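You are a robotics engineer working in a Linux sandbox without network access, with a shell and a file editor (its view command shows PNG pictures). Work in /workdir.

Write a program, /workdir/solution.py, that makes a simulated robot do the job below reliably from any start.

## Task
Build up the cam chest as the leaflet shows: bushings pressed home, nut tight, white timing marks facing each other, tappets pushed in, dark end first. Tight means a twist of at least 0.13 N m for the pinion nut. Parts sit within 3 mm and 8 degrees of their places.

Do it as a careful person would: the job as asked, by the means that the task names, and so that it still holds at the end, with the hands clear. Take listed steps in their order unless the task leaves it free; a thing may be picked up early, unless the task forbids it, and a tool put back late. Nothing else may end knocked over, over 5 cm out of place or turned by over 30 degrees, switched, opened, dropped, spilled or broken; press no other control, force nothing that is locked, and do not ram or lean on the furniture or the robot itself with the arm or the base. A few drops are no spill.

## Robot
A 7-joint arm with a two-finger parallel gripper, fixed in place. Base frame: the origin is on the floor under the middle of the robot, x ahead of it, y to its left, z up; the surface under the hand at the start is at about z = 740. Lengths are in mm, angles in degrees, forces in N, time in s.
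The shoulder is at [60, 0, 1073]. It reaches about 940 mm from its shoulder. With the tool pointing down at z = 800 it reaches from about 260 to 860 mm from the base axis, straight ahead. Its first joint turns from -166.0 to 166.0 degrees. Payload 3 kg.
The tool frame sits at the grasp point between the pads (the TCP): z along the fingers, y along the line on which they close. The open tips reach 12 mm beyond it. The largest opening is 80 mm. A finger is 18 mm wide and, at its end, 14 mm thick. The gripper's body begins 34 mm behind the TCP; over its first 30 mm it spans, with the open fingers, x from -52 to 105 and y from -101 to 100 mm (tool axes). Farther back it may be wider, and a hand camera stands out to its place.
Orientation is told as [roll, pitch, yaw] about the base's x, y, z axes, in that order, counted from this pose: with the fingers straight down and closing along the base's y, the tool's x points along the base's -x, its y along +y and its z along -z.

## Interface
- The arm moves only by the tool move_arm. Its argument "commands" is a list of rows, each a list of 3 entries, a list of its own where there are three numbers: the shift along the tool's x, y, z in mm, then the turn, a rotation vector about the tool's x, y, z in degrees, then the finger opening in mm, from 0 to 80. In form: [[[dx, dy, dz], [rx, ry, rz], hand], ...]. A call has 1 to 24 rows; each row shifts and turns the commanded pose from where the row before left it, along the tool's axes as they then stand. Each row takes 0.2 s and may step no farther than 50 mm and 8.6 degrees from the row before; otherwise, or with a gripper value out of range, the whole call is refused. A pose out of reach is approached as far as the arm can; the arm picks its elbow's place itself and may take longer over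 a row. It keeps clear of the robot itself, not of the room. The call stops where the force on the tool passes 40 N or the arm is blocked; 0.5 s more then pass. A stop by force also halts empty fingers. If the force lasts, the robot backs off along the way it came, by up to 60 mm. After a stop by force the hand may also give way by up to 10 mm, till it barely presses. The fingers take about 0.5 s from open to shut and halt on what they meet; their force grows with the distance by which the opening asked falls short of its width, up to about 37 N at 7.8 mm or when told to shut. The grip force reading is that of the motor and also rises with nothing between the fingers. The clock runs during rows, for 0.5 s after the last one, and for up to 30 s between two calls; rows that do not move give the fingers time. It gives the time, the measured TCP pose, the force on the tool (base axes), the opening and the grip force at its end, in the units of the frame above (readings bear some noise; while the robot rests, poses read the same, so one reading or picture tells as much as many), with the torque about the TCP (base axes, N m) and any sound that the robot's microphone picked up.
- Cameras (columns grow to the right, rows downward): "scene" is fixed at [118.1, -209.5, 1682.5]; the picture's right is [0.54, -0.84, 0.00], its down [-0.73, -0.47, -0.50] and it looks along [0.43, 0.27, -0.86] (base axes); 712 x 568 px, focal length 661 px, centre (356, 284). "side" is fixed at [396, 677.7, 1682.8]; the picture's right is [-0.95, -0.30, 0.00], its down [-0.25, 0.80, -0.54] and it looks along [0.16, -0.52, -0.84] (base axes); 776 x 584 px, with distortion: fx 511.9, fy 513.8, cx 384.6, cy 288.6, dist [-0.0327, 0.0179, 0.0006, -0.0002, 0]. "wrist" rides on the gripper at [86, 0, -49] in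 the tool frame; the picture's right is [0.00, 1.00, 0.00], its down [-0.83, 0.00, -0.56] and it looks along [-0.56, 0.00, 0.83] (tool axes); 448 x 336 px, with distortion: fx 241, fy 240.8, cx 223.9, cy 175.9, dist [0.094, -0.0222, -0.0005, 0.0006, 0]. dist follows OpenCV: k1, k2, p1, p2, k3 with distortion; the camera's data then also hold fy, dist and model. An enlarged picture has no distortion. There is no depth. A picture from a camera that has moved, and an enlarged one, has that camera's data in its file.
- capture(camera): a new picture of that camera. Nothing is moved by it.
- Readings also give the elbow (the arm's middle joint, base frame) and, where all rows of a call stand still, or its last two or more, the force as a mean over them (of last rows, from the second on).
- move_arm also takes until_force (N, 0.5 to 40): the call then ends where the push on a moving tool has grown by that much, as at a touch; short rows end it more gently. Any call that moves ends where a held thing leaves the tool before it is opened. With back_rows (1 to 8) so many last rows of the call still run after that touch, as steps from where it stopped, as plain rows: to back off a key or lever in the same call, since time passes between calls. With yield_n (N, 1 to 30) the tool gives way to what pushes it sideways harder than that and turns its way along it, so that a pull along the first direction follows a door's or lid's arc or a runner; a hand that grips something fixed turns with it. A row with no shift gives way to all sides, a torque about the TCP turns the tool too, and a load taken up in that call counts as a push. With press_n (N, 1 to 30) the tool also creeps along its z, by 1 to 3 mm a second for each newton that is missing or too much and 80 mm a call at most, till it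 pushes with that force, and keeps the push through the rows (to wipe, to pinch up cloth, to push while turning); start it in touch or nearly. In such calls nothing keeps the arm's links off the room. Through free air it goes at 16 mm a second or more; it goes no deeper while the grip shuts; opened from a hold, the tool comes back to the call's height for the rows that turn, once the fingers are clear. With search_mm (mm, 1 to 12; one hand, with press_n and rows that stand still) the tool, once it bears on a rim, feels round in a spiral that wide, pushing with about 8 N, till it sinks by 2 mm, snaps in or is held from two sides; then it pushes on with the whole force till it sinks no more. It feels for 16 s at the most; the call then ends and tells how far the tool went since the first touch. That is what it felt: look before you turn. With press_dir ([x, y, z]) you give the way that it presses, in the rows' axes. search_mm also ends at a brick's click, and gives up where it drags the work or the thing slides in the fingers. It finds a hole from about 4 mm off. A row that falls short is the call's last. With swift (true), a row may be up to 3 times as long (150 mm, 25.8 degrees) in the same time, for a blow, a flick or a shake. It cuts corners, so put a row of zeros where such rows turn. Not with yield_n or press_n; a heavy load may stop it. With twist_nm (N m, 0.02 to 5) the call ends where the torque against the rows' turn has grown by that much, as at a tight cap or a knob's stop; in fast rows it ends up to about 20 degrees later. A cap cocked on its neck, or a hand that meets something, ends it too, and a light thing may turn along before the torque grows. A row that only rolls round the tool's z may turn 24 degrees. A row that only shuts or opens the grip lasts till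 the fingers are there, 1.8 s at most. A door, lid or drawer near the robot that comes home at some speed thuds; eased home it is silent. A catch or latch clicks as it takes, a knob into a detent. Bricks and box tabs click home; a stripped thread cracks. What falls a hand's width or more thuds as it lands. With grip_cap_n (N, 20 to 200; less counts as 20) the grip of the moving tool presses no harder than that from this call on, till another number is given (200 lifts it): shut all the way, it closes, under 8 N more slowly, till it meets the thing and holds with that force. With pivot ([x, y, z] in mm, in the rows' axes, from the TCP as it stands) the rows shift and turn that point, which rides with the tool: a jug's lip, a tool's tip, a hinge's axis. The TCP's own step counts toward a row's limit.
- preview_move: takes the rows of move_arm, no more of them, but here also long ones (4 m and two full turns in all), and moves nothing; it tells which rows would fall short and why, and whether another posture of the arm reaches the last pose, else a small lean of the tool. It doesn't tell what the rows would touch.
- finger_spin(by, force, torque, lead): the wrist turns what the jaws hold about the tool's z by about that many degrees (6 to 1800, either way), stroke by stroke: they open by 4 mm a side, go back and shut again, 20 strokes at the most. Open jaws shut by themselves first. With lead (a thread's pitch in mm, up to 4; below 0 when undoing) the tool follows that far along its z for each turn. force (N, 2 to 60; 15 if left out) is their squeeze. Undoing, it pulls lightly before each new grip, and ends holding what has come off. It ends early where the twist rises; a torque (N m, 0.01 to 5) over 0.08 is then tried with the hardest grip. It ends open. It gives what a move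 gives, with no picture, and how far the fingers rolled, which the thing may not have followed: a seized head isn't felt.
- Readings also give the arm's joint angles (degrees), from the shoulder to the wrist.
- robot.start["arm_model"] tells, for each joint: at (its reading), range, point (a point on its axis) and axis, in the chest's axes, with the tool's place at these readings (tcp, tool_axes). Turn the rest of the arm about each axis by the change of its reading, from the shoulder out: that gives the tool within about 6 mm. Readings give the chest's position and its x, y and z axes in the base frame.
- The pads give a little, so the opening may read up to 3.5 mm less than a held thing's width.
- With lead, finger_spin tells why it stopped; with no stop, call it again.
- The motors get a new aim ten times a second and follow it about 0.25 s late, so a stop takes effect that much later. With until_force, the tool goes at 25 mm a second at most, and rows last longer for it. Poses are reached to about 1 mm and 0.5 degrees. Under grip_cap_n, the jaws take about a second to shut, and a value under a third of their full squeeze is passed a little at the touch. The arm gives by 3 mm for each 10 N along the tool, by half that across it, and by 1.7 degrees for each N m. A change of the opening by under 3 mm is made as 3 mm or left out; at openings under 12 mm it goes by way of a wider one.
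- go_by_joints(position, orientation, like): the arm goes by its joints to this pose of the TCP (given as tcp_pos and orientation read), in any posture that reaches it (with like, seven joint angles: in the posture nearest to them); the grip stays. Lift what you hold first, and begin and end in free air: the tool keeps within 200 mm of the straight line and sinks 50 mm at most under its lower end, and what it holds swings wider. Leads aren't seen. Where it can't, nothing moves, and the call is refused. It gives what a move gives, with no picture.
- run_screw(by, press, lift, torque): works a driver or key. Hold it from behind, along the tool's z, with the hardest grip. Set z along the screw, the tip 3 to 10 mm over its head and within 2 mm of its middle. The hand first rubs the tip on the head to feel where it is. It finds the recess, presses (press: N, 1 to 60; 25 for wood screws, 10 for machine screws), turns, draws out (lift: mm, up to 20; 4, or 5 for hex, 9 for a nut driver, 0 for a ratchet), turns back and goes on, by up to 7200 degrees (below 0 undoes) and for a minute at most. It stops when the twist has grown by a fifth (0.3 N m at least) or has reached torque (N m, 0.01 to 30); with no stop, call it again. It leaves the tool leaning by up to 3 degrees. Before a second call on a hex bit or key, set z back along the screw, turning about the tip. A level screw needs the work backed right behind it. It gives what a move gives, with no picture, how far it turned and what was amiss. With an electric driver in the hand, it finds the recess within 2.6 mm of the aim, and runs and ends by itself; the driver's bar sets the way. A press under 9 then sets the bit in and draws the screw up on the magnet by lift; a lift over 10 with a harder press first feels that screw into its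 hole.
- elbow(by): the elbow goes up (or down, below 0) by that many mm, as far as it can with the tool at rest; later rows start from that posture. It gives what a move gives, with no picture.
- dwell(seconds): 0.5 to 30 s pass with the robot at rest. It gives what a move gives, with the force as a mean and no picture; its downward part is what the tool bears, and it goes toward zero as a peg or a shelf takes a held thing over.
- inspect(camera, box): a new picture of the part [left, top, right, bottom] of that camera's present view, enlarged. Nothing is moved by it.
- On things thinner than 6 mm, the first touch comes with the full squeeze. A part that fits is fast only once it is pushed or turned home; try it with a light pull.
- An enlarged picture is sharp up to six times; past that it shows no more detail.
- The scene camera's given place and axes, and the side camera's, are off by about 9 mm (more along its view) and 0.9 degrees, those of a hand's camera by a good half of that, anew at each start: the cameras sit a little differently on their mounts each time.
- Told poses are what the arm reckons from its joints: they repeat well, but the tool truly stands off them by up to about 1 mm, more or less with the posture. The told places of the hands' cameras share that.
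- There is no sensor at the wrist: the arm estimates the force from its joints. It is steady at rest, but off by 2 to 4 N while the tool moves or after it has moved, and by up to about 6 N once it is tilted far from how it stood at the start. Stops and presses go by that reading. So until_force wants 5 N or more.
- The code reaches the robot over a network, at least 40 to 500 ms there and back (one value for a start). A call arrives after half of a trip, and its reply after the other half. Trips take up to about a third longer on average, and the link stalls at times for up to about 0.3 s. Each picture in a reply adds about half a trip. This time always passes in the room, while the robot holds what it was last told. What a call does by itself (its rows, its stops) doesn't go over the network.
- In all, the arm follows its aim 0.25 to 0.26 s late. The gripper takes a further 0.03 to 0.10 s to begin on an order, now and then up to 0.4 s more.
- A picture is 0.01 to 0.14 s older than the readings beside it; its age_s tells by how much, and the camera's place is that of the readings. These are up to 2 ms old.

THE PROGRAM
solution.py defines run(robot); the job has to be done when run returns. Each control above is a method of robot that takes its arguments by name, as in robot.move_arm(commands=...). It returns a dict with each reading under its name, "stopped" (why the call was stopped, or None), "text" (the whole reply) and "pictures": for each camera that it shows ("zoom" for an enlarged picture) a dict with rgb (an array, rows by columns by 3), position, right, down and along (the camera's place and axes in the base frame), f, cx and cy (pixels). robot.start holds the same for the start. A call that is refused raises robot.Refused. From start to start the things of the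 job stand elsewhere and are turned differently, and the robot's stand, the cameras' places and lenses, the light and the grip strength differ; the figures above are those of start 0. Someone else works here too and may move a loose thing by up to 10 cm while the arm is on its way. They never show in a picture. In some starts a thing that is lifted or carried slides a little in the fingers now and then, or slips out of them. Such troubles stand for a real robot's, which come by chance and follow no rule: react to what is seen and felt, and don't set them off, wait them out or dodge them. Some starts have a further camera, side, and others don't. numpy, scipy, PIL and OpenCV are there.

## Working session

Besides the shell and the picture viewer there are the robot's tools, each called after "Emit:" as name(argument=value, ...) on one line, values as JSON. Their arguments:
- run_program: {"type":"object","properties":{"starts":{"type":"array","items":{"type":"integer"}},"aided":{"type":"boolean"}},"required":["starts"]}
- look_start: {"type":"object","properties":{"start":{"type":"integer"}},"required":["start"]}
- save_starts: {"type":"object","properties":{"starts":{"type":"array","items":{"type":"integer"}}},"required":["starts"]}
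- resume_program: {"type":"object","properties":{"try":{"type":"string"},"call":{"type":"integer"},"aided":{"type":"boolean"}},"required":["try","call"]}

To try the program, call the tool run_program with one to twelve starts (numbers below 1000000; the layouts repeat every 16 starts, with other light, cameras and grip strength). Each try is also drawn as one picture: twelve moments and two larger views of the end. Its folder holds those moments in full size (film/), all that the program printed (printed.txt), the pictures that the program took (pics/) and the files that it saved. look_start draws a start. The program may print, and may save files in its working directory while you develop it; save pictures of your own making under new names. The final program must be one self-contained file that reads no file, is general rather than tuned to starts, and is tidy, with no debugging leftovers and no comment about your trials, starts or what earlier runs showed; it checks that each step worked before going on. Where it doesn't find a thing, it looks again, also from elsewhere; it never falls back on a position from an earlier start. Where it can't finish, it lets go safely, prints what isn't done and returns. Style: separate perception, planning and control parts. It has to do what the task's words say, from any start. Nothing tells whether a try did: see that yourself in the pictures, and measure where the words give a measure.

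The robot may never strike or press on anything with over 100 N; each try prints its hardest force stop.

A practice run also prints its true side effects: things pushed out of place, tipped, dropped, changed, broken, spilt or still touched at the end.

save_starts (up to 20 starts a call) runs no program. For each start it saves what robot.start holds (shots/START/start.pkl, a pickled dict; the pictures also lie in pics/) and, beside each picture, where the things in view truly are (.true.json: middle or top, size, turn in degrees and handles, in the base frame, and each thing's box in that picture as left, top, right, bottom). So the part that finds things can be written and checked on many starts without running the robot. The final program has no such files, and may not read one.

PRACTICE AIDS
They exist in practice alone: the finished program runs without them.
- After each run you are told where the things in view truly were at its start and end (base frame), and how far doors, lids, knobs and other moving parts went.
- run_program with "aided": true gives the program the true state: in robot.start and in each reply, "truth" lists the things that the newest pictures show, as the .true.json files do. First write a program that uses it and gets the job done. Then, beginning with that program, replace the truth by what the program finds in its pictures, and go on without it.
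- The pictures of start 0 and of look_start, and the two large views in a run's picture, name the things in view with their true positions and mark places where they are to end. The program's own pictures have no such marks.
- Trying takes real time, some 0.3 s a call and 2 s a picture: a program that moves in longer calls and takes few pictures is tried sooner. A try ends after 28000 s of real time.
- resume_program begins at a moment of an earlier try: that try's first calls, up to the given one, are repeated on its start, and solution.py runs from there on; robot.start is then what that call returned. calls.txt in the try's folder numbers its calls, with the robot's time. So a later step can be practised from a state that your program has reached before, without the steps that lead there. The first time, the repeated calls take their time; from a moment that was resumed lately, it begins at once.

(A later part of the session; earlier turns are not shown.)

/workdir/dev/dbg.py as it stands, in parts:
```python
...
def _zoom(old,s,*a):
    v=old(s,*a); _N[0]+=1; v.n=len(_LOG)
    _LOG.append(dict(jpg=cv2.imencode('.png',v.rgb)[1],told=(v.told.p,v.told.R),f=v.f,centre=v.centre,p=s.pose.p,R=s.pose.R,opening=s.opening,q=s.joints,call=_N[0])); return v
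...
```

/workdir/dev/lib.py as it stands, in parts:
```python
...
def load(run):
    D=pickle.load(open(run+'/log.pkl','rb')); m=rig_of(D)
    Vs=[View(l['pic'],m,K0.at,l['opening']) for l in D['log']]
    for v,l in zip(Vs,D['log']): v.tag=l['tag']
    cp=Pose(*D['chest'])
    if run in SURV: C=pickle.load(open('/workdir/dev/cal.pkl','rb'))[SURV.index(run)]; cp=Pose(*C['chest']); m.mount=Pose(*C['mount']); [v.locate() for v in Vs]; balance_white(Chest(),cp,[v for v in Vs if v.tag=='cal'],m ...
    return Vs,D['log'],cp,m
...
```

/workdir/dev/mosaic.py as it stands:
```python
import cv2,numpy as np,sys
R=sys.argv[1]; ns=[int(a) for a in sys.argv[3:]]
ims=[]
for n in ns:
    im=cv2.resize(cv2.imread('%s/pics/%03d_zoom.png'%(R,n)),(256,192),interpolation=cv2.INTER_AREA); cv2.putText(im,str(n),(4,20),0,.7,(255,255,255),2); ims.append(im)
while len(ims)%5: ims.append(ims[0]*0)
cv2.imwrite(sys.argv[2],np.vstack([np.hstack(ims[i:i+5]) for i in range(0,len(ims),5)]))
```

Emit:
run_program(starts=[2024,2025,2026,2027,2028,2029,2030,2031,2032,2033,2034,2035])

```text
start 2024: the program ran to its end; ended at 1230 s after 710 calls; force stops 0; side effects: none; picture: runs/033_start2024/film.png
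truly, at the start (base frame, mm): red cam gear middle [620.0, 175.0, 781.0], turned -50.0 degrees; yellow cam gear middle [712.0, 228.0, 776.0], turned -166.0 degrees; green cam gear middle [409.0, 213.0, 776.0], turned 146.0 degrees; blue cam gear middle [367.0, 84.0, 776.0], turned 47.0 degrees; oil pump worm middle [410.0, -293.0, 755.0], turned -163.0 degrees; pinion gear middle [728.0, -273.0, 745.0], turned 54.0 degrees; tappet middle [535.0, -236.0, 768.0], turned -90.0 degrees; brass shim middle [608.0, -218.0, 757.0], turned -90.0 degrees; tappet middle [535.0, -282.0, 768.0], turned -90.0 degrees; brass shim middle [608.0, -264.0, 757.0], turned -90.0 degrees; tappet middle [535.0, -328.0, 768.0], turned -90.0 degrees; brass shim middle [608.0, -310.0, 757.0], turned -90.0 degrees; tappet middle [535.0, -374.0, 768.0], turned -90.0 degrees; brass shim middle [609.0, -356.0, 757.0], turned -90.0 degrees; bronze bushing middle [519.0, 437.0, 750.0], turned 84.0 degrees; bronze bushing middle [800.0, 297.0, 750.0], turned -83.0 degrees
truly, at the end (base frame, mm): red cam gear middle [602.0, 49.0, 807.0], turned -90.0 degrees; yellow cam gear middle [580.0, -2.0, 807.0], turned -91.0 degrees; green cam gear middle [580.0, -58.0, 807.0], turned -90.0 degrees; blue cam gear middle [602.0, -109.0, 807.0], turned -91.0 degrees; oil pump worm middle [621.0, -9.0, 795.0], turned -38.0 degrees; pinion gear middle [621.0, -10.0, 816.0], turned -90.0 degrees; tappet middle [561.0, 66.0, 797.0], turned -112.0 degrees; brass shim middle [602.0, 50.0, 823.0], turned -80.0 degrees; tappet middle [540.0, 15.0, 797.0], turned -112.0 degrees; brass shim middle [581.0, -2.0, 823.0], turned 126.0 degrees; tappet middle [540.0, -75.0, 797.0], turned -67.0 degrees; brass shim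 middle [580.0, -58.0, 823.0], turned 0.0 degrees; tappet middle [561.0, -126.0, 797.0], turned -67.0 degrees; brass shim middle [602.0, -109.0, 823.0], turned 19.0 degrees; bronze bushing middle [580.0, -2.0, 778.0], turned 154.0 degrees; bronze bushing middle [601.0, -109.0, 778.0], turned 139.0 degrees
yellow bushing: the bushing isn't where it was
blue cam gear: the arm was stopped: stopped in row 3: the held thing left the tool; the commanded pose is now the measured one
yellow shim: the arm was stopped: the held thing left the tool; the commanded pose is now the measured one
The cam chest is built up.

start 2025: the program ran to its end; ended at 1007 s after 566 calls; force stops 0; side effects: none; picture: runs/033_start2025/film.png
truly, at the start (base frame, mm): red cam gear middle [655.0, 32.0, 772.0], turned 151.0 degrees; yellow cam gear middle [477.0, 64.0, 763.0], turned 97.0 degrees; green cam gear middle [734.0, 142.0, 776.0], turned 139.0 degrees; blue cam gear middle [404.0, 94.0, 776.0], turned 103.0 degrees; oil pump worm middle [429.0, -243.0, 755.0], turned -17.0 degrees; pinion gear middle [698.0, -312.0, 753.0], turned 148.0 degrees; tappet middle [543.0, -311.0, 768.0], turned -91.0 degrees; brass shim middle [616.0, -336.0, 757.0], turned -90.0 degrees; tappet middle [542.0, -357.0, 768.0], turned -91.0 degrees; brass shim middle [616.0, -382.0, 757.0], turned -90.0 degrees; tappet middle [540.0, -403.0, 768.0], turned -91.0 degrees; brass shim middle [616.0, -428.0, 757.0], turned -90.0 degrees; tappet middle [539.0, -449.0, 768.0], turned -91.0 degrees; brass shim middle [616.0, -474.0, 757.0], turned -90.0 degrees; bronze bushing middle [568.0, 293.0, 750.0], turned -9.0 degrees; bronze bushing middle [698.0, 244.0, 758.0], turned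 75.0 degrees
truly, at the end (base frame, mm): red cam gear middle [602.0, -51.0, 807.0], turned -90.0 degrees; yellow cam gear middle [580.0, -103.0, 807.0], turned -89.0 degrees; green cam gear middle [580.0, -158.0, 807.0], turned -90.0 degrees; blue cam gear middle [602.0, -209.0, 807.0], turned -91.0 degrees; oil pump worm middle [621.0, -110.0, 795.0], turned 113.0 degrees; pinion gear middle [621.0, -110.0, 816.0], turned -90.0 degrees; tappet middle [539.0, -175.0, 797.0], turned -68.0 degrees; brass shim middle [602.0, -51.0, 823.0], turned -100.0 degrees; tappet middle [561.0, -34.0, 797.0], turned -113.0 degrees; brass shim middle [580.0, -103.0, 823.0], turned -50.0 degrees; tappet middle [540.0, -85.0, 797.0], turned -113.0 degrees; brass shim middle [580.0, -158.0, 823.0], turned 0.0 degrees; tappet middle [561.0, -226.0, 797.0], turned -68.0 degrees; brass shim middle [601.0, -209.0, 823.0], turned 20.0 degrees; bronze bushing middle [601.0, -51.0, 778.0], turned 31.0 degrees; bronze bushing middle [580.0, -158.0, 778.0], turned -74.0 degrees
blue bushing: the bushing isn't where it was
The cam chest is built up.

start 2026: the program ran to its end; ended at 1286 s after 728 calls; force stops 1, the hardest at 40 N; side effects: none; picture: runs/033_start2026/film.png
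truly, at the start (base frame, mm): red cam gear middle [476.0, 79.0, 776.0], turned 164.0 degrees; yellow cam gear middle [693.0, 139.0, 763.0], turned 121.0 degrees; green cam gear middle [350.0, 120.0, 776.0], turned 98.0 degrees; blue cam gear middle [594.0, 440.0, 776.0], turned 40.0 degrees; oil pump worm middle [398.0, -354.0, 755.0], turned 123.0 degrees; pinion gear middle [787.0, -314.0, 745.0], turned 80.0 degrees; tappet middle [452.0, -129.0, 768.0], turned -78.0 degrees; brass shim middle [595.0, -234.0, 757.0], turned -103.0 degrees; tappet middle [462.0, -174.0, 768.0], turned -78.0 degrees; brass shim middle [585.0, -278.0, 757.0], turned -103.0 degrees; tappet middle [472.0, -219.0, 768.0], turned -78.0 degrees; brass shim middle [575.0, -323.0, 757.0], turned -103.0 degrees; tappet middle [481.0, -264.0, 768.0], turned -78.0 degrees; brass shim middle [564.0, -368.0, 757.0], turned -103.0 degrees; bronze bushing middle [697.0, 241.0, 750.0], turned 126.0 degrees; bronze bushing middle [465.0, 272.0, 750.0], turned 19.0 degrees
truly, at the end (base frame, mm): red cam gear middle [602.0, 49.0, 807.0], turned -90.0 degrees; yellow cam gear middle [580.0, -2.0, 807.0], turned -89.0 degrees; green cam gear middle [580.0, -58.0, 807.0], turned -90.0 degrees; blue cam gear middle [602.0, -109.0, 807.0], turned -91.0 degrees; oil pump worm middle [621.0, -9.0, 795.0], turned 27.0 degrees; pinion gear middle [621.0, -10.0, 816.0], turned -90.0 degrees; tappet middle [561.0, 66.0, 797.0], turned -113.0 degrees; brass shim middle [601.0, 49.0, 823.0], turned -80.0 degrees; tappet middle [540.0, 15.0, 797.0], turned -113.0 degrees; brass shim middle [580.0, -2.0, 823.0], turned -48.0 degrees; tappet middle [540.0, -75.0, 797.0], turned -68.0 degrees; brass shim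 middle [580.0, -58.0, 823.0], turned 0.0 degrees; tappet middle [561.0, -126.0, 797.0], turned -67.0 degrees; brass shim middle [602.0, -110.0, 823.0], turned 20.0 degrees; bronze bushing middle [580.0, -2.0, 778.0], turned -22.0 degrees; bronze bushing middle [601.0, 49.0, 778.0], turned 150.0 degrees
blue bushing: the arm was stopped: stopped in row 2: the held thing left the tool; the commanded pose is now the measured one
While backing out, the arm was stopped: stopped in row 1: the held thing left the tool; the commanded pose is now the measured one
blue bushing: the arm was stopped: the held thing left the tool; the commanded pose is now the measured one
worm: the arm was stopped: stopped in row 2: the held thing left the tool; the commanded pose is now the measured one
While backing out, the arm was stopped: stopped in row 1: the held thing left the tool; the commanded pose is now the measured one
pinion: the pinion isn't where it was
yellow cam gear: the yellow cam gear isn't where it was
green cam gear: the arm was stopped: stopped in row 4: the held thing left the tool; the commanded pose is now the measured one
The cam chest is built up.

start 2027: the program ran to its end; ended at 1221 s after 661 calls; force stops 0; side effects: none; picture: runs/033_start2027/film.png
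truly, at the start (base frame, mm): red cam gear middle [544.0, 194.0, 774.0], turned 166.0 degrees; yellow cam gear middle [487.0, 322.0, 776.0], turned 81.0 degrees; green cam gear middle [359.0, 60.0, 776.0], turned -67.0 degrees; blue cam gear middle [460.0, -49.0, 776.0], turned -150.0 degrees; oil pump worm middle [710.0, -131.0, 753.0], turned -25.0 degrees; pinion gear middle [828.0, -355.0, 745.0], turned -84.0 degrees; tappet middle [416.0, -198.0, 768.0], turned -77.0 degrees; brass shim middle [607.0, -161.0, 757.0], turned -106.0 degrees; tappet middle [427.0, -243.0, 768.0], turned -77.0 degrees; brass shim middle [594.0, -205.0, 757.0], turned -106.0 degrees; tappet middle [437.0, -288.0, 768.0], turned -77.0 degrees; brass shim middle [582.0, -249.0, 757.0], turned -106.0 degrees; tappet middle [448.0, -333.0, 768.0], turned -77.0 degrees; brass shim middle [569.0, -294.0, 757.0], turned -106.0 degrees; bronze bushing middle [536.0, 495.0, 750.0], turned -65.0 degrees; bronze bushing middle [856.0, 213.0, 750.0], turned -150.0 degrees
truly, at the end (base frame, mm): red cam gear middle [602.0, 99.0, 807.0], turned -89.0 degrees; yellow cam gear middle [580.0, 48.0, 807.0], turned -90.0 degrees; green cam gear middle [580.0, -8.0, 807.0], turned -91.0 degrees; blue cam gear middle [602.0, -59.0, 807.0], turned -91.0 degrees; oil pump worm middle [621.0, 41.0, 795.0], turned 51.0 degrees; pinion gear middle [621.0, 40.0, 816.0], turned -94.0 degrees; tappet middle [561.0, 116.0, 797.0], turned -113.0 degrees; brass shim middle [602.0, 99.0, 823.0], turned -100.0 degrees; tappet middle [540.0, 65.0, 797.0], turned -113.0 degrees; brass shim middle [580.0, 48.0, 823.0], turned -49.0 degrees; tappet middle [540.0, -24.0, 797.0], turned -67.0 degrees; brass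 shim middle [581.0, -8.0, 823.0], turned 0.0 degrees; tappet middle [561.0, -76.0, 797.0], turned -67.0 degrees; brass shim middle [602.0, -59.0, 823.0], turned 20.0 degrees; bronze bushing middle [601.0, 99.0, 778.0], turned -65.0 degrees; bronze bushing middle [601.0, -59.0, 778.0], turned -107.0 degrees
The cam chest is built up.

start 2028: the program ran to its end; ended at 1257 s after 618 calls; force stops 0; side effects: none; picture: runs/033_start2028/film.png
truly, at the start (base frame, mm): red cam gear middle [484.0, 76.0, 776.0], turned -37.0 degrees; yellow cam gear middle [432.0, 280.0, 776.0], turned -10.0 degrees; green cam gear middle [718.0, 208.0, 776.0], turned -101.0 degrees; blue cam gear middle [454.0, -170.0, 776.0], turned 86.0 degrees; oil pump worm middle [464.0, -10.0, 755.0], turned 19.0 degrees; pinion gear middle [417.0, -351.0, 745.0], turned 4.0 degrees; tappet middle [518.0, -256.0, 768.0], turned -90.0 degrees; brass shim middle [599.0, -277.0, 757.0], turned -87.0 degrees; tappet middle [518.0, -302.0, 768.0], turned -90.0 degrees; brass shim middle [602.0, -323.0, 757.0], turned -87.0 degrees; tappet middle [518.0, -348.0, 768.0], turned -90.0 degrees; brass shim middle [604.0, -369.0, 757.0], turned -87.0 degrees; tappet middle [519.0, -394.0, 768.0], turned -90.0 degrees; brass shim middle [607.0, -415.0, 757.0], turned -87.0 degrees; bronze bushing middle [460.0, 167.0, 750.0], turned -125.0 degrees; bronze bushing middle [693.0, 120.0, 750.0], turned 10.0 degrees
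truly, at the end (base frame, mm): red cam gear middle [602.0, -1.0, 807.0], turned -89.0 degrees; yellow cam gear middle [580.0, -52.0, 807.0], turned -90.0 degrees; green cam gear middle [580.0, -108.0, 807.0], turned -90.0 degrees; blue cam gear middle [602.0, -159.0, 807.0], turned -91.0 degrees; oil pump worm middle [621.0, -59.0, 795.0], turned 129.0 degrees; pinion gear middle [621.0, -60.0, 816.0], turned -90.0 degrees; tappet middle [561.0, 16.0, 797.0], turned -113.0 degrees; brass shim middle [602.0, 0.0, 823.0], turned -100.0 degrees; tappet middle [540.0, -35.0, 797.0], turned -113.0 degrees; brass shim middle [580.0, -53.0, 823.0], turned 20.0 degrees; tappet middle [540.0, -125.0, 797.0], turned -67.0 degrees; brass shim middle [580.0, -108.0, 823.0], turned 0.0 degrees; tappet middle [561.0, -176.0, 797.0], turned -68.0 degrees; brass shim middle [602.0, -159.0, 823.0], turned 19.0 degrees; bronze bushing middle [601.0, -1.0, 778.0], turned -134.0 degrees; bronze bushing middle [580.0, -108.0, 778.0], turned -78.0 degrees
yellow bushing: the bushing isn't where it was
yellow shim: the arm was stopped: the held thing left the tool; the commanded pose is now the measured one
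The cam chest is built up.

start 2029: the program ran to its end; ended at 1006 s after 604 calls; force stops 0; side effects: none; picture: runs/033_start2029/film.png
truly, at the start (base frame, mm): red cam gear middle [440.0, 86.0, 776.0], turned -97.0 degrees; yellow cam gear middle [772.0, 245.0, 776.0], turned -155.0 degrees; green cam gear middle [419.0, 417.0, 776.0], turned 147.0 degrees; blue cam gear middle [480.0, -66.0, 763.0], turned 138.0 degrees; oil pump worm middle [390.0, -325.0, 755.0], turned -4.0 degrees; pinion gear middle [712.0, -123.0, 745.0], turned -86.0 degrees; tappet middle [543.0, -240.0, 768.0], turned -90.0 degrees; brass shim middle [616.0, -236.0, 757.0], turned -90.0 degrees; tappet middle [543.0, -286.0, 768.0], turned -90.0 degrees; brass shim middle [616.0, -282.0, 757.0], turned -90.0 degrees; tappet middle [543.0, -332.0, 768.0], turned -90.0 degrees; brass shim middle [616.0, -328.0, 757.0], turned -90.0 degrees; tappet middle [543.0, -378.0, 768.0], turned -90.0 degrees; brass shim middle [616.0, -374.0, 757.0], turned -90.0 degrees; bronze bushing middle [416.0, 171.0, 750.0], turned 165.0 degrees; bronze bushing middle [599.0, 445.0, 750.0], turned -4.0 degrees
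truly, at the end (base frame, mm): red cam gear middle [601.0, 49.0, 807.0], turned -90.0 degrees; yellow cam gear middle [580.0, -2.0, 807.0], turned -89.0 degrees; green cam gear middle [580.0, -58.0, 807.0], turned -90.0 degrees; blue cam gear middle [602.0, -109.0, 807.0], turned -90.0 degrees; oil pump worm middle [621.0, -10.0, 795.0], turned 136.0 degrees; pinion gear middle [622.0, -9.0, 816.0], turned -90.0 degrees; tappet middle [561.0, 66.0, 797.0], turned -112.0 degrees; brass shim middle [601.0, 49.0, 823.0], turned -69.0 degrees; tappet middle [540.0, 15.0, 797.0], turned -113.0 degrees; brass shim middle [580.0, -2.0, 823.0], turned 131.0 degrees; tappet middle [540.0, -74.0, 797.0], turned -67.0 degrees; brass shim middle [580.0, -58.0, 823.0], turned -1.0 degrees; tappet middle [561.0, -126.0, 797.0], turned -67.0 degrees; brass shim middle [601.0, -109.0, 823.0], turned 20.0 degrees; bronze bushing middle [601.0, 49.0, 778.0], turned 155.0 degrees; bronze bushing middle [580.0, -58.0, 778.0], turned -103.0 degrees
The cam chest is built up.

start 2030: the program ran to its end; ended at 1034 s after 578 calls; force stops 0; side effects: none; picture: runs/033_start2030/film.png
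truly, at the start (base frame, mm): red cam gear middle [695.0, 256.0, 763.0], turned -27.0 degrees; yellow cam gear middle [433.0, 383.0, 776.0], turned 139.0 degrees; green cam gear middle [459.0, 79.0, 776.0], turned -171.0 degrees; blue cam gear middle [466.0, -52.0, 763.0], turned 164.0 degrees; oil pump worm middle [724.0, 114.0, 755.0], turned 81.0 degrees; pinion gear middle [833.0, -219.0, 745.0], turned 125.0 degrees; tappet middle [488.0, -176.0, 768.0], turned -73.0 degrees; brass shim middle [611.0, -119.0, 757.0], turned -88.0 degrees; tappet middle [502.0, -220.0, 768.0], turned -73.0 degrees; brass shim middle [613.0, -165.0, 757.0], turned -88.0 degrees; tappet middle [515.0, -264.0, 768.0], turned -73.0 degrees; brass shim middle [614.0, -211.0, 757.0], turned -88.0 degrees; tappet middle [528.0, -308.0, 768.0], turned -73.0 degrees; brass shim middle [616.0, -257.0, 757.0], turned -88.0 degrees; bronze bushing middle [583.0, 524.0, 750.0], turned -116.0 degrees; bronze bushing middle [445.0, 147.0, 750.0], turned -64.0 degrees
truly, at the end (base frame, mm): red cam gear middle [602.0, 149.0, 807.0], turned -90.0 degrees; yellow cam gear middle [580.0, 98.0, 807.0], turned -90.0 degrees; green cam gear middle [580.0, 42.0, 807.0], turned -90.0 degrees; blue cam gear middle [602.0, -9.0, 807.0], turned -90.0 degrees; oil pump worm middle [621.0, 90.0, 795.0], turned -139.0 degrees; pinion gear middle [621.0, 90.0, 816.0], turned -90.0 degrees; tappet middle [561.0, 166.0, 797.0], turned -112.0 degrees; brass shim middle [601.0, 150.0, 823.0], turned -80.0 degrees; tappet middle [540.0, 114.0, 797.0], turned -113.0 degrees; brass shim middle [581.0, 97.0, 823.0], turned 129.0 degrees; tappet middle [540.0, 25.0, 797.0], turned -67.0 degrees; brass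 shim middle [580.0, 42.0, 823.0], turned 0.0 degrees; tappet middle [561.0, -26.0, 797.0], turned -67.0 degrees; brass shim middle [602.0, -10.0, 823.0], turned 20.0 degrees; bronze bushing middle [580.0, 42.0, 778.0], turned 153.0 degrees; bronze bushing middle [601.0, 149.0, 778.0], turned 106.0 degrees
The cam chest is built up.

start 2031: the program ran to its end; ended at 1081 s after 603 calls; force stops 0; side effects: none; picture: runs/033_start2031/film.png
truly, at the start (base frame, mm): red cam gear middle [745.0, 252.0, 776.0], turned -110.0 degrees; yellow cam gear middle [586.0, 440.0, 776.0], turned 56.0 degrees; green cam gear middle [684.0, 184.0, 763.0], turned 167.0 degrees; blue cam gear middle [458.0, 428.0, 776.0], turned -162.0 degrees; oil pump worm middle [714.0, -437.0, 753.0], turned 174.0 degrees; pinion gear middle [719.0, -346.0, 753.0], turned 34.0 degrees; tappet middle [497.0, -271.0, 768.0], turned -101.0 degrees; brass shim middle [602.0, -252.0, 757.0], turned -86.0 degrees; tappet middle [488.0, -316.0, 768.0], turned -101.0 degrees; brass shim middle [604.0, -298.0, 757.0], turned -86.0 degrees; tappet middle [479.0, -361.0, 768.0], turned -101.0 degrees; brass shim middle [607.0, -344.0, 757.0], turned -86.0 degrees; tappet middle [470.0, -407.0, 768.0], turned -101.0 degrees; brass shim middle [610.0, -390.0, 757.0], turned -86.0 degrees; bronze bushing middle [580.0, 349.0, 758.0], turned -6.0 degrees; bronze bushing middle [387.0, 134.0, 750.0], turned 111.0 degrees
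truly, at the end (base frame, mm): red cam gear middle [602.0, 49.0, 807.0], turned -90.0 degrees; yellow cam gear middle [580.0, -2.0, 807.0], turned -89.0 degrees; green cam gear middle [580.0, -58.0, 807.0], turned -90.0 degrees; blue cam gear middle [602.0, -109.0, 807.0], turned -90.0 degrees; oil pump worm middle [622.0, -9.0, 795.0], turned -129.0 degrees; pinion gear middle [622.0, -10.0, 816.0], turned -90.0 degrees; tappet middle [561.0, 66.0, 797.0], turned -113.0 degrees; brass shim middle [602.0, 49.0, 823.0], turned -100.0 degrees; tappet middle [540.0, 15.0, 797.0], turned -113.0 degrees; brass shim middle [580.0, -3.0, 823.0], turned -50.0 degrees; tappet middle [540.0, -74.0, 797.0], turned -68.0 degrees; brass shim middle [580.0, -58.0, 823.0], turned 0.0 degrees; tappet middle [561.0, -126.0, 797.0], turned -68.0 degrees; brass shim middle [602.0, -110.0, 823.0], turned 20.0 degrees; bronze bushing middle [580.0, -58.0, 778.0], turned -127.0 degrees; bronze bushing middle [601.0, 49.0, 778.0], turned -119.0 degrees
The cam chest is built up.

start 2032: the program ran to its end; ended at 1022 s after 609 calls; force stops 0; side effects: none; picture: runs/033_start2032/film.png
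truly, at the start (base frame, mm): red cam gear middle [596.0, 278.0, 781.0], turned -45.0 degrees; yellow cam gear middle [473.0, 156.0, 776.0], turned -32.0 degrees; green cam gear middle [680.0, 372.0, 776.0], turned -14.0 degrees; blue cam gear middle [455.0, 285.0, 763.0], turned -122.0 degrees; oil pump worm middle [793.0, -172.0, 755.0], turned -21.0 degrees; pinion gear middle [440.0, -195.0, 745.0], turned -166.0 degrees; tappet middle [514.0, -142.0, 768.0], turned -81.0 degrees; brass shim middle [616.0, -136.0, 757.0], turned -90.0 degrees; tappet middle [521.0, -187.0, 768.0], turned -81.0 degrees; brass shim middle [616.0, -182.0, 757.0], turned -90.0 degrees; tappet middle [528.0, -233.0, 768.0], turned -81.0 degrees; brass shim middle [616.0, -228.0, 757.0], turned -90.0 degrees; tappet middle [535.0, -278.0, 768.0], turned -81.0 degrees; brass shim middle [616.0, -274.0, 757.0], turned -90.0 degrees; bronze bushing middle [586.0, 560.0, 750.0], turned -21.0 degrees; bronze bushing middle [394.0, 430.0, 750.0], turned 93.0 degrees
truly, at the end (base frame, mm): red cam gear middle [602.0, 149.0, 807.0], turned -90.0 degrees; yellow cam gear middle [580.0, 98.0, 807.0], turned -90.0 degrees; green cam gear middle [580.0, 42.0, 807.0], turned -90.0 degrees; blue cam gear middle [602.0, -9.0, 807.0], turned -90.0 degrees; oil pump worm middle [621.0, 91.0, 795.0], turned 28.0 degrees; pinion gear middle [622.0, 90.0, 816.0], turned -90.0 degrees; tappet middle [561.0, 166.0, 797.0], turned -113.0 degrees; brass shim middle [602.0, 150.0, 823.0], turned -100.0 degrees; tappet middle [540.0, 114.0, 797.0], turned -113.0 degrees; brass shim middle [580.0, 98.0, 823.0], turned -49.0 degrees; tappet middle [540.0, 25.0, 797.0], turned -68.0 degrees; brass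 shim middle [580.0, 42.0, 823.0], turned 0.0 degrees; tappet middle [561.0, -26.0, 797.0], turned -68.0 degrees; brass shim middle [601.0, -9.0, 823.0], turned 20.0 degrees; bronze bushing middle [580.0, 98.0, 778.0], turned 59.0 degrees; bronze bushing middle [601.0, 149.0, 778.0], turned -118.0 degrees
The cam chest is built up.

start 2033: the program ran to its end; ended at 1944 s after 1035 calls; force stops 0; side effects: none; picture: runs/033_start2033/film.png
truly, at the start (base frame, mm): red cam gear middle [794.0, 343.0, 776.0], turned -145.0 degrees; yellow cam gear middle [556.0, 488.0, 776.0], turned -129.0 degrees; green cam gear middle [488.0, 51.0, 776.0], turned 120.0 degrees; blue cam gear middle [363.0, 390.0, 776.0], turned -128.0 degrees; oil pump worm middle [724.0, -41.0, 755.0], turned 129.0 degrees; pinion gear middle [804.0, -279.0, 745.0], turned -39.0 degrees; tappet middle [464.0, -180.0, 768.0], turned -104.0 degrees; brass shim middle [572.0, -202.0, 757.0], turned -101.0 degrees; tappet middle [452.0, -225.0, 768.0], turned -104.0 degrees; brass shim middle [563.0, -247.0, 757.0], turned -101.0 degrees; tappet middle [441.0, -269.0, 768.0], turned -104.0 degrees; brass shim middle [555.0, -292.0, 757.0], turned -101.0 degrees; tappet middle [429.0, -314.0, 768.0], turned -104.0 degrees; brass shim middle [546.0, -337.0, 757.0], turned -101.0 degrees; bronze bushing middle [432.0, 314.0, 750.0], turned -54.0 degrees; bronze bushing middle [667.0, 388.0, 758.0], turned 142.0 degrees
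truly, at the end (base frame, mm): red cam gear middle [601.0, 99.0, 807.0], turned -91.0 degrees; yellow cam gear middle [580.0, 48.0, 807.0], turned -88.0 degrees; green cam gear middle [580.0, -8.0, 807.0], turned -91.0 degrees; blue cam gear middle [601.0, -59.0, 807.0], turned -90.0 degrees; oil pump worm middle [621.0, 40.0, 795.0], turned -81.0 degrees; pinion gear middle [622.0, 41.0, 816.0], turned -89.0 degrees; tappet middle [464.0, -180.0, 768.0], turned -104.0 degrees; brass shim middle [596.0, 127.0, 781.0], turned -25.0 degrees; tappet middle [452.0, -225.0, 768.0], turned -104.0 degrees; brass shim middle [602.0, 99.0, 823.0], turned -10.0 degrees; tappet middle [441.0, -269.0, 768.0], turned -104.0 degrees; brass shim middle [580.0, 49.0, 823.0], turned -50.0 degrees; tappet middle [429.0, -314.0, 768.0], turned -104.0 degrees; brass shim middle [580.0, -8.0, 823.0], turned 0.0 degrees; bronze bushing middle [580.0, 48.0, 778.0], turned -33.0 degrees; bronze bushing middle [580.0, -8.0, 778.0], turned 161.0 degrees
pinion: the arm was stopped: stopped in row 3: the held thing left the tool; the commanded pose is now the measured one
pinion: the pinion isn't where it was
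yellow cam gear: the arm was stopped: the held thing left the tool; the commanded pose is now the measured one
red shim: the arm was stopped: the held thing left the tool; the commanded pose is now the measured one
Stopped, as no shim can be found. Not done: blue shim, red tappet, yellow tappet, green tappet, blue tappet.

start 2034: the program ran to its end; ended at 1289 s after 653 calls; force stops 0; side effects: none; picture: runs/033_start2034/film.png
truly, at the start (base frame, mm): red cam gear middle [472.0, 93.0, 776.0], turned -72.0 degrees; yellow cam gear middle [330.0, 279.0, 776.0], turned 107.0 degrees; green cam gear middle [474.0, 248.0, 776.0], turned -1.0 degrees; blue cam gear middle [435.0, -9.0, 776.0], turned 88.0 degrees; oil pump worm middle [715.0, -22.0, 755.0], turned -13.0 degrees; pinion gear middle [843.0, -153.0, 745.0], turned 149.0 degrees; tappet middle [437.0, -100.0, 768.0], turned -100.0 degrees; brass shim middle [564.0, -123.0, 757.0], turned -99.0 degrees; tappet middle [429.0, -145.0, 768.0], turned -100.0 degrees; brass shim middle [556.0, -169.0, 757.0], turned -99.0 degrees; tappet middle [421.0, -190.0, 768.0], turned -100.0 degrees; brass shim middle [548.0, -214.0, 757.0], turned -99.0 degrees; tappet middle [413.0, -236.0, 768.0], turned -100.0 degrees; brass shim middle [541.0, -259.0, 757.0], turned -99.0 degrees; bronze bushing middle [730.0, 221.0, 750.0], turned 123.0 degrees; bronze bushing middle [612.0, 549.0, 750.0], turned -80.0 degrees
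truly, at the end (base frame, mm): red cam gear middle [602.0, 149.0, 807.0], turned -90.0 degrees; yellow cam gear middle [580.0, 98.0, 807.0], turned -89.0 degrees; green cam gear middle [580.0, 42.0, 807.0], turned -90.0 degrees; blue cam gear middle [602.0, -9.0, 807.0], turned -91.0 degrees; oil pump worm middle [621.0, 91.0, 795.0], turned 136.0 degrees; pinion gear middle [621.0, 90.0, 816.0], turned -90.0 degrees; tappet middle [561.0, 166.0, 797.0], turned -113.0 degrees; brass shim middle [602.0, 149.0, 823.0], turned -120.0 degrees; tappet middle [540.0, 114.0, 797.0], turned -113.0 degrees; brass shim middle [581.0, 97.0, 823.0], turned -177.0 degrees; tappet middle [540.0, 25.0, 797.0], turned -67.0 degrees; brass shim middle [580.0, 42.0, 823.0], turned 0.0 degrees; tappet middle [561.0, -26.0, 797.0], turned -67.0 degrees; brass shim middle [602.0, -10.0, 823.0], turned 19.0 degrees; bronze bushing middle [580.0, 98.0, 778.0], turned -37.0 degrees; bronze bushing middle [580.0, 42.0, 778.0], turned -171.0 degrees
pinion: the arm was stopped: the held thing left the tool; the commanded pose is now the measured one
yellow shim: the arm was stopped: the held thing left the tool; the commanded pose is now the measured one
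The cam chest is built up.

start 2035: the program ran to its end; ended at 1269 s after 584 calls; force stops 0; side effects: cc cam2 on the floor; picture: runs/033_start2035/film.png
truly, at the start (base frame, mm): red cam gear middle [675.0, 283.0, 776.0], turned -174.0 degrees; yellow cam gear middle [470.0, 99.0, 763.0], turned 154.0 degrees; green cam gear middle [795.0, 396.0, 776.0], turned 105.0 degrees; blue cam gear middle [352.0, 101.0, 776.0], turned 63.0 degrees; oil pump worm middle [429.0, -188.0, 755.0], turned -96.0 degrees; pinion gear middle [746.0, -269.0, 745.0], turned 15.0 degrees; tappet middle [536.0, -216.0, 768.0], turned -94.0 degrees; brass shim middle [616.0, -186.0, 757.0], turned -90.0 degrees; tappet middle [532.0, -262.0, 768.0], turned -94.0 degrees; brass shim middle [616.0, -232.0, 757.0], turned -90.0 degrees; tappet middle [529.0, -308.0, 768.0], turned -94.0 degrees; brass shim middle [616.0, -278.0, 757.0], turned -90.0 degrees; tappet middle [526.0, -354.0, 768.0], turned -94.0 degrees; brass shim middle [616.0, -324.0, 757.0], turned -90.0 degrees; bronze bushing middle [720.0, 202.0, 750.0], turned 83.0 degrees; bronze bushing middle [406.0, 387.0, 750.0], turned 158.0 degrees
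truly, at the end (base frame, mm): red cam gear middle [675.0, 283.0, 776.0], turned -174.0 degrees; yellow cam gear middle [608.0, 502.0, 24.0], turned 155.0 degrees; green cam gear middle [795.0, 396.0, 776.0], turned 105.0 degrees; blue cam gear middle [352.0, 101.0, 776.0], turned 63.0 degrees; oil pump worm middle [621.0, 40.0, 795.0], turned 44.0 degrees; pinion gear middle [621.0, 40.0, 816.0], turned -91.0 degrees; tappet middle [536.0, -216.0, 768.0], turned -94.0 degrees; brass shim middle [616.0, -186.0, 757.0], turned -90.0 degrees; tappet middle [532.0, -262.0, 768.0], turned -94.0 degrees; brass shim middle [616.0, -232.0, 757.0], turned -90.0 degrees; tappet middle [529.0, -308.0, 768.0], turned -94.0 degrees; brass shim middle [616.0, -278.0, 757.0], turned -90.0 degrees; tappet middle [526.0, -354.0, 768.0], turned -94.0 degrees; brass shim middle [616.0, -324.0, 757.0], turned -90.0 degrees; bronze bushing middle [580.0, 48.0, 778.0], turned -76.0 degrees; bronze bushing middle [601.0, 99.0, 778.0], turned -84.0 degrees
pinion: the arm was stopped: the held thing left the tool; the commanded pose is now the measured one
yellow cam gear: the arm was stopped: stopped in row 3: the held thing left the tool; the commanded pose is now the measured one
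Stopped, as no yellow cam gear can be found. Not done: yellow cam gear, red cam gear, green cam gear, blue cam gear, red shim, yellow shim, green shim, blue shim, red tappet, yellow tappet, green tappet, blue tappet.
```

```bash
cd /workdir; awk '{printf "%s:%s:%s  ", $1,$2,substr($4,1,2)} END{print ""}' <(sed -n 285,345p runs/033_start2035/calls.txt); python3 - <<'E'
import json,glob
for f in sorted(glob.glob('/workdir/runs/033_start2035/pics/*_zoom.json')):
    n=int(f[-13:-10])
    if 300<=n<=385:
        d=json.load(open(f)); print(f[-13:-10],[round(x) for x in d['position']],[round(x,2) for x in d['along']],round(d['f']))
E
ls runs/033_start2035/film; ls runs/033_start2035/pics | grep -v "json\|zoom"
```

```text
285:594.4:in  286:597.4:mo  287:598.6:mo  288:600.1:mo  289:601.3:mo  290:601.5:in  291:603.8:go  292:604.9:mo  293:605.1:in  294:610.3:mo  295:611.5:mo  296:613.0:mo  297:614.8:mo  298:616.3:mo  299:621.2:go  300:621.5:in  301:624.5:go  302:624.7:in  303:628.9:go  304:629.1:in  305:634.3:go  306:635.4:mo  307:635.6:in  308:637.5:mo  309:637.7:in  310:640.7:mo  311:641.8:mo  312:643.4:mo  313:645.0:mo  314:645.9:mo  315:647.0:mo  316:648.6:mo  317:649.8:mo  318:651.1:mo  319:655.7:go  320:655.9:in  321:659.0:go  322:659.2:in  323:663.4:go  324:663.6:in  325:682.8:go  326:683.0:in  327:683.3:in  328:683.6:in  329:684.0:in  330:687.0:go  331:687.2:in  332:687.5:in  333:687.9:in  334:688.3:in  335:692.6:go  336:692.8:in  337:693.1:in  338:693.5:in  339:693.8:in  340:713.6:go  341:713.8:in  342:716.9:go  343:717.1:in  344:721.2:go  345:721.5:in  
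304 [569, -20, 900] [0.31, 0.35, -0.88] 575
317 [574, -32, 988] [0.3, 0.47, -0.83] 1063
320 [376, 97, 1003] [0.4, 0.01, -0.92] 688
322 [378, 97, 871] [0.4, 0.01, -0.92] 374
327 [371, 97, 914] [0.4, 0.01, -0.92] 315
330 [324, 321, 870] [0.35, 0.2, -0.92] 316
338 [543, 410, 970] [-0.54, -0.16, -0.83] 662
340 [449, 235, 970] [-0.16, 0.54, -0.82] 662
342 [272, 402, 970] [0.55, -0.13, -0.83] 662
345 [381, 319, 1034] [0.29, 0.39, -0.87] 720
347 [381, 319, 887] [0.29, 0.39, -0.87] 372
359 [543, 409, 967] [-0.54, -0.16, -0.83] 663
361 [449, 235, 966] [-0.16, 0.54, -0.82] 661
363 [272, 402, 966] [0.55, -0.13, -0.83] 662
366 [576, 419, 1015] [-0.54, -0.16, -0.82] 459
367 [576, 419, 1016] [-0.54, -0.16, -0.82] 455
368 [576, 419, 1016] [-0.54, -0.16, -0.82] 459
369 [576, 419, 1016] [-0.54, -0.16, -0.82] 455
371 [459, 202, 1016] [-0.16, 0.54, -0.83] 459
372 [459, 202, 1016] [-0.16, 0.54, -0.83] 455
373 [459, 202, 1016] [-0.16, 0.54, -0.83] 459
374 [459, 202, 1016] [-0.16, 0.54, -0.83] 455
376 [239, 409, 1016] [0.54, -0.13, -0.83] 459
377 [239, 409, 1016] [0.54, -0.13, -0.83] 455
378 [239, 409, 1016] [0.54, -0.13, -0.83] 459
379 [239, 409, 1016] [0.54, -0.13, -0.83] 455
381 [724, -46, 1006] [-0.5, 0.27, -0.83] 663
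383 [534, -105, 1006] [0.26, 0.5, -0.83] 662
00_0s.png
01_28s.png
02_67s.png
03_126s.png
04_180s.png
05_232s.png
06_327s.png
07_443s.png
08_683s.png
09_882s.png
10_1188s.png
11_1269s.png
000_scene.png
000_side.png
000_wrist.png
```

View /workdir/runs/033_start2035/film.png

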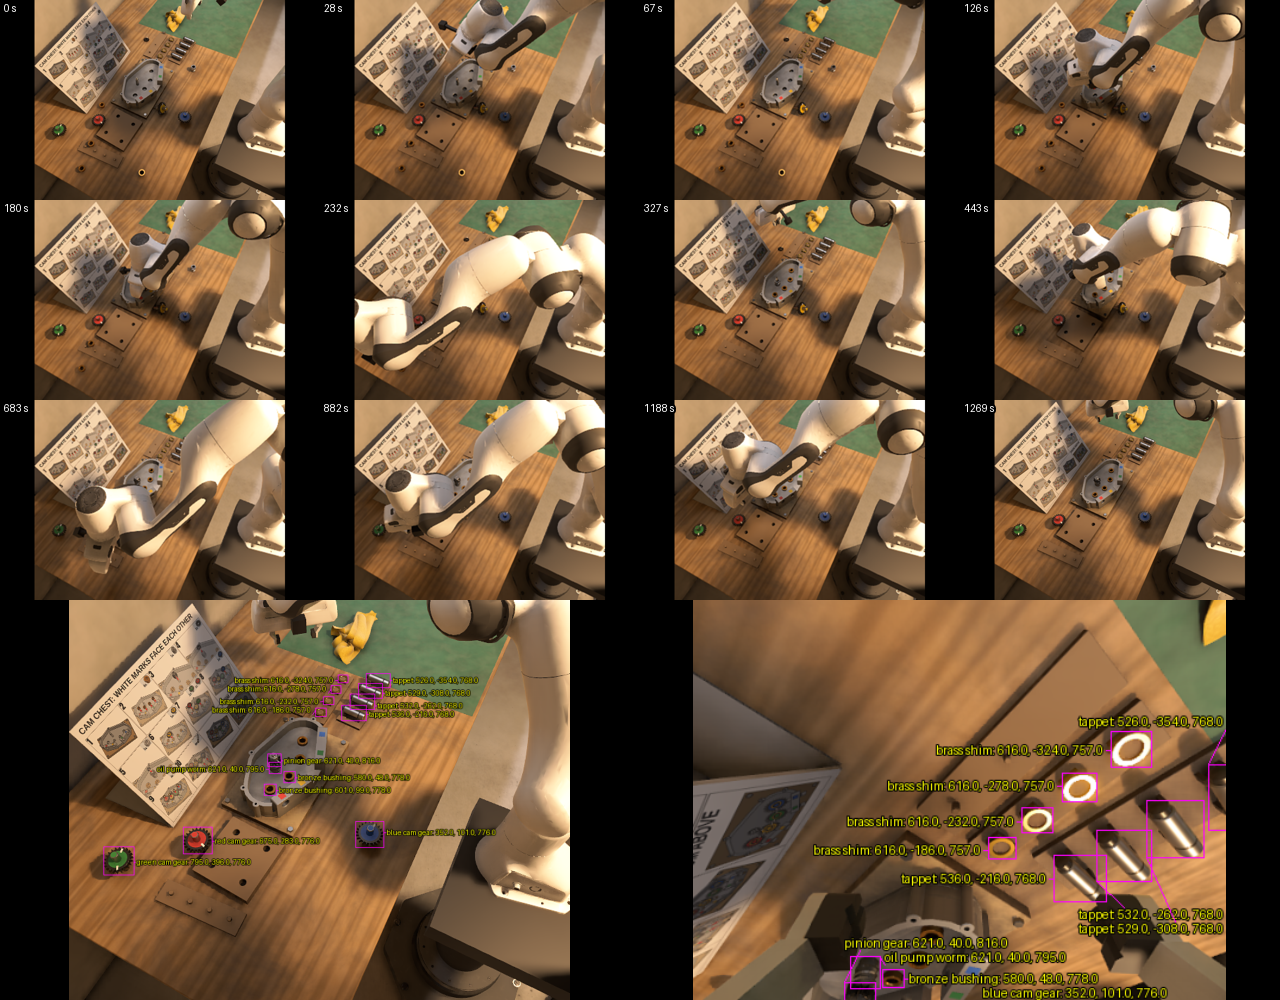

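```bash
cd /workdir && python3 dev/mosaic.py runs/033_start2035 /tmp/a.png 320 322 327 330 338 340 345 347 359 361 363 366 367 368 369
```

```text
(no output)
```

View /tmp/a.png

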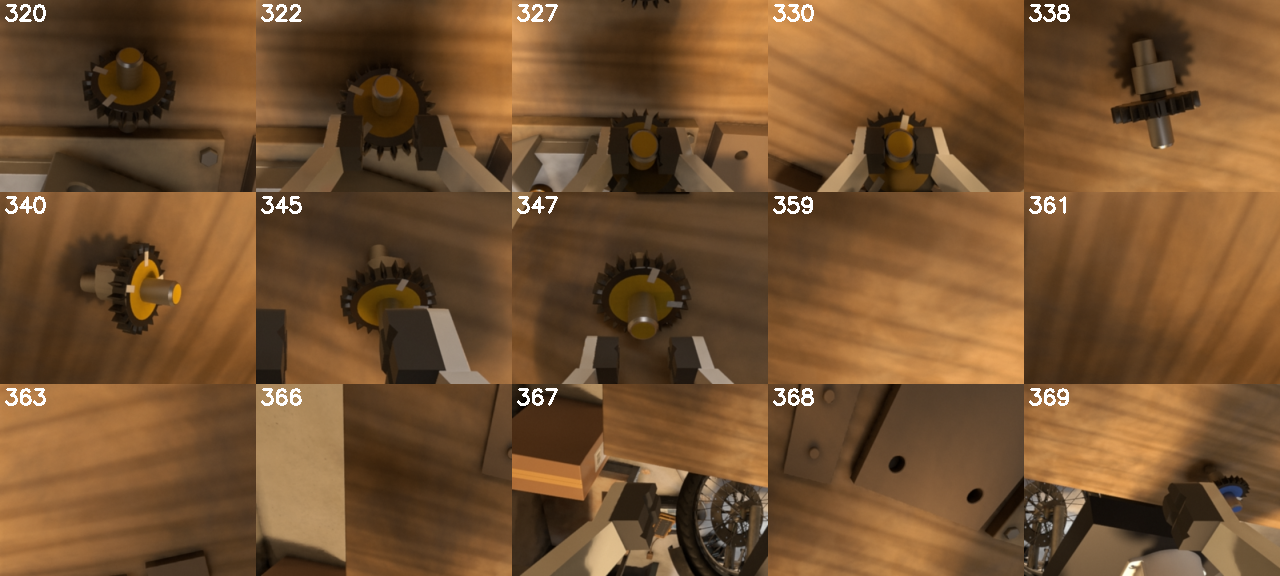

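```bash
cd /workdir && ls runs/*/out.txt | sed 's/_start.*//' | sort | uniq -c; grep -h -B3 -A12 "left the tool" runs/027_start12[0-3]/out.txt | cut -c1-200 | head -50
```

```text
      8 runs/007
      7 runs/008
      1 runs/009
      1 runs/010
      4 runs/011
      1 runs/012
      6 runs/013
      6 runs/014
      8 runs/015
     10 runs/016
     12 runs/017
      1 runs/018
      1 runs/019
     12 runs/020
     10 runs/021
     12 runs/024
     12 runs/025
     12 runs/027
      1 runs/028
      1 runs/030
      1 runs/031
      3 runs/032
    #174 294s pick  [388.11 339.9  784.73] e [-0.2 -0.3 -0.6] F [2.6, 0.2, -0.1] op 24.3 41.0  
    #175 295s slide_in/offer/carry  [388.14 339.71 835.01] e [-0.1 -0.4  0.4] F [1.1, 1.1, -0.7] op 24.3 41.0  
  inhand bushing 96 at [-1.6 -0.   8.3] d [-1.6 -0.   0.3] [-0.   0.2  0. ] sup 0.63 | free [-1.6 -0.   0.3] [-0.   0.2  0. ] 0.72 14
    #177 298s slide_in/offer/carry/travel  [457.73 274.59 840.4 ] e [-121.7  331.9  -24.2] F [5.8, -5.9, 0.6] op 0.0 31.7  the held thing left the tool; the commanded pose is now the measured one
green bushing: the arm was stopped: the held thing left the tool; the commanded pose is now the measured one
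    #178 299s back_out  [453.73 280.49 840.5 ] e [-4.   5.9  0.1] F [2.7, 0.1, 1.4] op 0.0 31.3  
    #179 301s back_out/set_opening  [453.73 280.49 840.5 ] e [-3.   4.4  0.1] F [2.8, 0.0, 1.4] op 6.1 0.0  
    #180 302s back_out  [453.84 280.69 864.8 ] e [-2.1  3.5  0.3] F [3.3, 1.4, 0.4] op 6.1 0.0  
    #181 304s back_out/rise  [452.89 280.41 939.58] e [-2.6  2.4 -0.1] F [1.2, 2.2, 0.0] op 6.1 0.0  
    #182 305s search/look_round/set_opening  [453.19 280.61 939.38] e [-1.6  2.  -0.2] F [1.2, 2.3, 0.1] op 80.2 0.0  
    #183 312s search/look_round/travel  [509.46 284.45 917.66] e [ 0.  -0.2  0. ] F [0.0, 0.9, 0.9] op 80.2 0.0  
    #185 319s search/look_round/travel  [406.18 302.36 917.59] e [ 0.8 -0.1 -0.1] F [1.3, -0.1, 0.5] op 80.2 0.0  
    #187 324s search/look_round/travel  [459.98 225.12 917.79] e [-0.1 -0.1  0.1] F [1.2, 0.1, 1.0] op 80.2 0.0  
  stock [97] 3 r0 2s bush(-148,321,12 t75 0.68) | doubt
  plan bush(-148,321,12 t75 0.68) 1s lee6 ('bushing', 'picktilt 19', 'lean 75', 'bite 2.5', ('stage', array([-192.,  374.,    5.]), 0))
    #189 331s pick/travel  [428.1  305.67 939.8 ] e [-0.1 -0.3  0.2] F [2.2, 0.0, -0.2] op 80.2 0.1  
    #190 333s pick/set_opening  [428.2  305.57 939.8 ] e [ 0.  -0.3  0.1] F [2.1, 0.0, -0.2] op 33.1 0.1  
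--
    #194 339s pick/feel [7] [426.11 297.32 761.94] e [-0.4  0.2 -0.2] F [1.1, -0.1, 1.7] op 33.1 0.0  
    #195 341s pick/set_opening  [426.11 297.42 762.04] e [-0.3  0.3 -0. ] F [1.2, -0.2, 1.8] op 23.9 41.0  
    #196 342s pick  [426.42 297.53 783.24] e [ 0.1  0.3 -0.8] F [1.0, 0.3, 1.1] op 23.9 40.9  
    #197 344s put_down/carry  [426.05 297.34 834.33] e [-0.3  0.1 -0.3] F [2.7, 0.5, 0.6] op 0.0 29.9 stopped in row 2=the held thing left the tool; the commanded pose is now the measured one  
green bushing: the arm was stopped: stopped in row 2: the held thing left the tool; the commanded pose is now the measured one
    #198 345s back_out  [426.05 297.44 834.03] e [-0.   0.1 -0.3] F [2.7, 0.5, 0.5] op 0.0 30.2  
    #199 346s back_out/set_opening  [426.05 297.44 834.03] e [-0.   0.1 -0.2] F [2.6, 0.4, 0.5] op 6.1 0.1  
    #200 348s back_out  [425.96 297.45 858.92] e [-0.1  0.1  0.7] F [0.7, -0.4, 1.9] op 6.1 0.0  
    #201 350s back_out/rise  [426.   296.87 940.3 ] e [-0.  -0.5  0.7] F [0.4, 0.1, 1.3] op 6.1 0.0  
    #202 351s search/look_round/set_opening  [426.1  296.87 940.1 ] e [ 0.1 -0.4  0.3] F [0.6, 0.1, 1.9] op 79.4 0.0  
    #203 357s search/look_round/travel  [485.37 300.32 918.17] e [ 0.2 -0.4  0.5] F [1.6, 1.3, 1.1] op 79.4 0.1  
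    #205 364s search/look_round/travel  [380.59 312.94 917.39] e [ 0.3 -0.2 -0.2] F [1.1, -0.4, -1.2] op 79.4 0.1  
    #207 369s search/look_round/travel  [439.48 238.8  917.9 ] e [ 0.6 -0.   0.3] F [2.4, 0.7, 1.4] op 79.4 0.1  
  stock [102] 3 r0 2s bush(-206,311,12 t74 0.64) | doubt
  plan bush(-206,311,12 t74 0.64) 2s lee6 ('bushing', 'picktilt 19', 'lean 75', 'bite 2.5', ('stage', array([-192.,  374.,    5.]), 0))
    #209 376s pick/travel  [375.12 295.63 939.91] e [-0.6  0.1  0.3] F [1.3, 1.2, 1.7] op 79.4 0.1  
    #210 377s pick/set_opening  [375.42 295.33 939.71] e [-0.2 -0.3  0. ] F [1.3, 1.3, 1.8] op 32.3 0.1  
--
    #585 1273s pick/feel [7] [ 608.12 -263.63  768.86] e [ 0.4  0.1 -0.2] F [1.8, 1.5, 0.7] op 31.5 0.0  
    #586 1274s pick/set_opening  [ 607.82 -263.83  768.96] e [-0.  -0.1 -0.1] F [1.0, 0.2, 0.0] op 24.7 41.0  
    #587 1276s pick  [ 608.03 -263.93  791.45] e [ 0.2 -0.2  0.5] F [2.0, 0.7, 0.8] op 24.7 40.8  
    #588 1278s slide_in/offer/carry  [ 607.86 -263.15  858.74] e [-0.   0.6 -5.9] F [1.9, 1.4, 0.9] op 0.0 32.7 stopped in row 3=the held thing left the tool; the commanded pose is now the measured on
yellow shim: the arm was stopped: stopped in row 3: the held thing left the tool; the commanded pose is now the measured one
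    #589 1279s back_out  [ 607.96 -263.25  859.14] e [ 0.1 -0.1  0.4] F [1.8, 1.4, 0.5] op 0.0 31.6  
    #590 1280s back_out/set_opening  [ 607.86 -263.15  859.04] e [-0.   0.   0.2] F [1.7, 1.4, 0.6] op 6.1 0.0  
    #591 1282s back_out  [ 607.87 -263.16  882.64] e [-0.   0.  -0.3] F [0.9, 2.6, 0.4] op 6.1 0.0  
    #592 1283s back_out/rise  [ 607.59 -262.98  939.63] e [-0.3  0.2 -0. ] F [2.3, 1.5, 1.6] op 6.1 0.1  
    #593 1285s search/look_round/set_opening  [ 607.69 -262.98  939.53] e [-0.1  0.1 -0.1] F [2.1, 1.6, 1.8] op 79.4 0.1  
    #594 1286s search/look_round/travel  [ 612.02 -317.76  917.02] e [-0.  -0.2 -0.6] F [0.7, 2.4, 0.5] op 79.4 0.1  
    #596 1292s search/look_round/travel  [ 604.35 -208.79  918.04] e [ 0.6 -0.1  0.4] F [1.3, 0.0, 2.0] op 79.4 0.2  
    #598 1297s search/look_round/travel  [ 553.69 -267.38  917.55] e [ 0.2 -0.1 -0.1] F [1.4, 1.2, 0.7] op 79.4 0.0  
  refit shim [211, 212, 213] d [ 0.33 -0.09 -0.06] [-0.  0.  0.] sup 0.73
```

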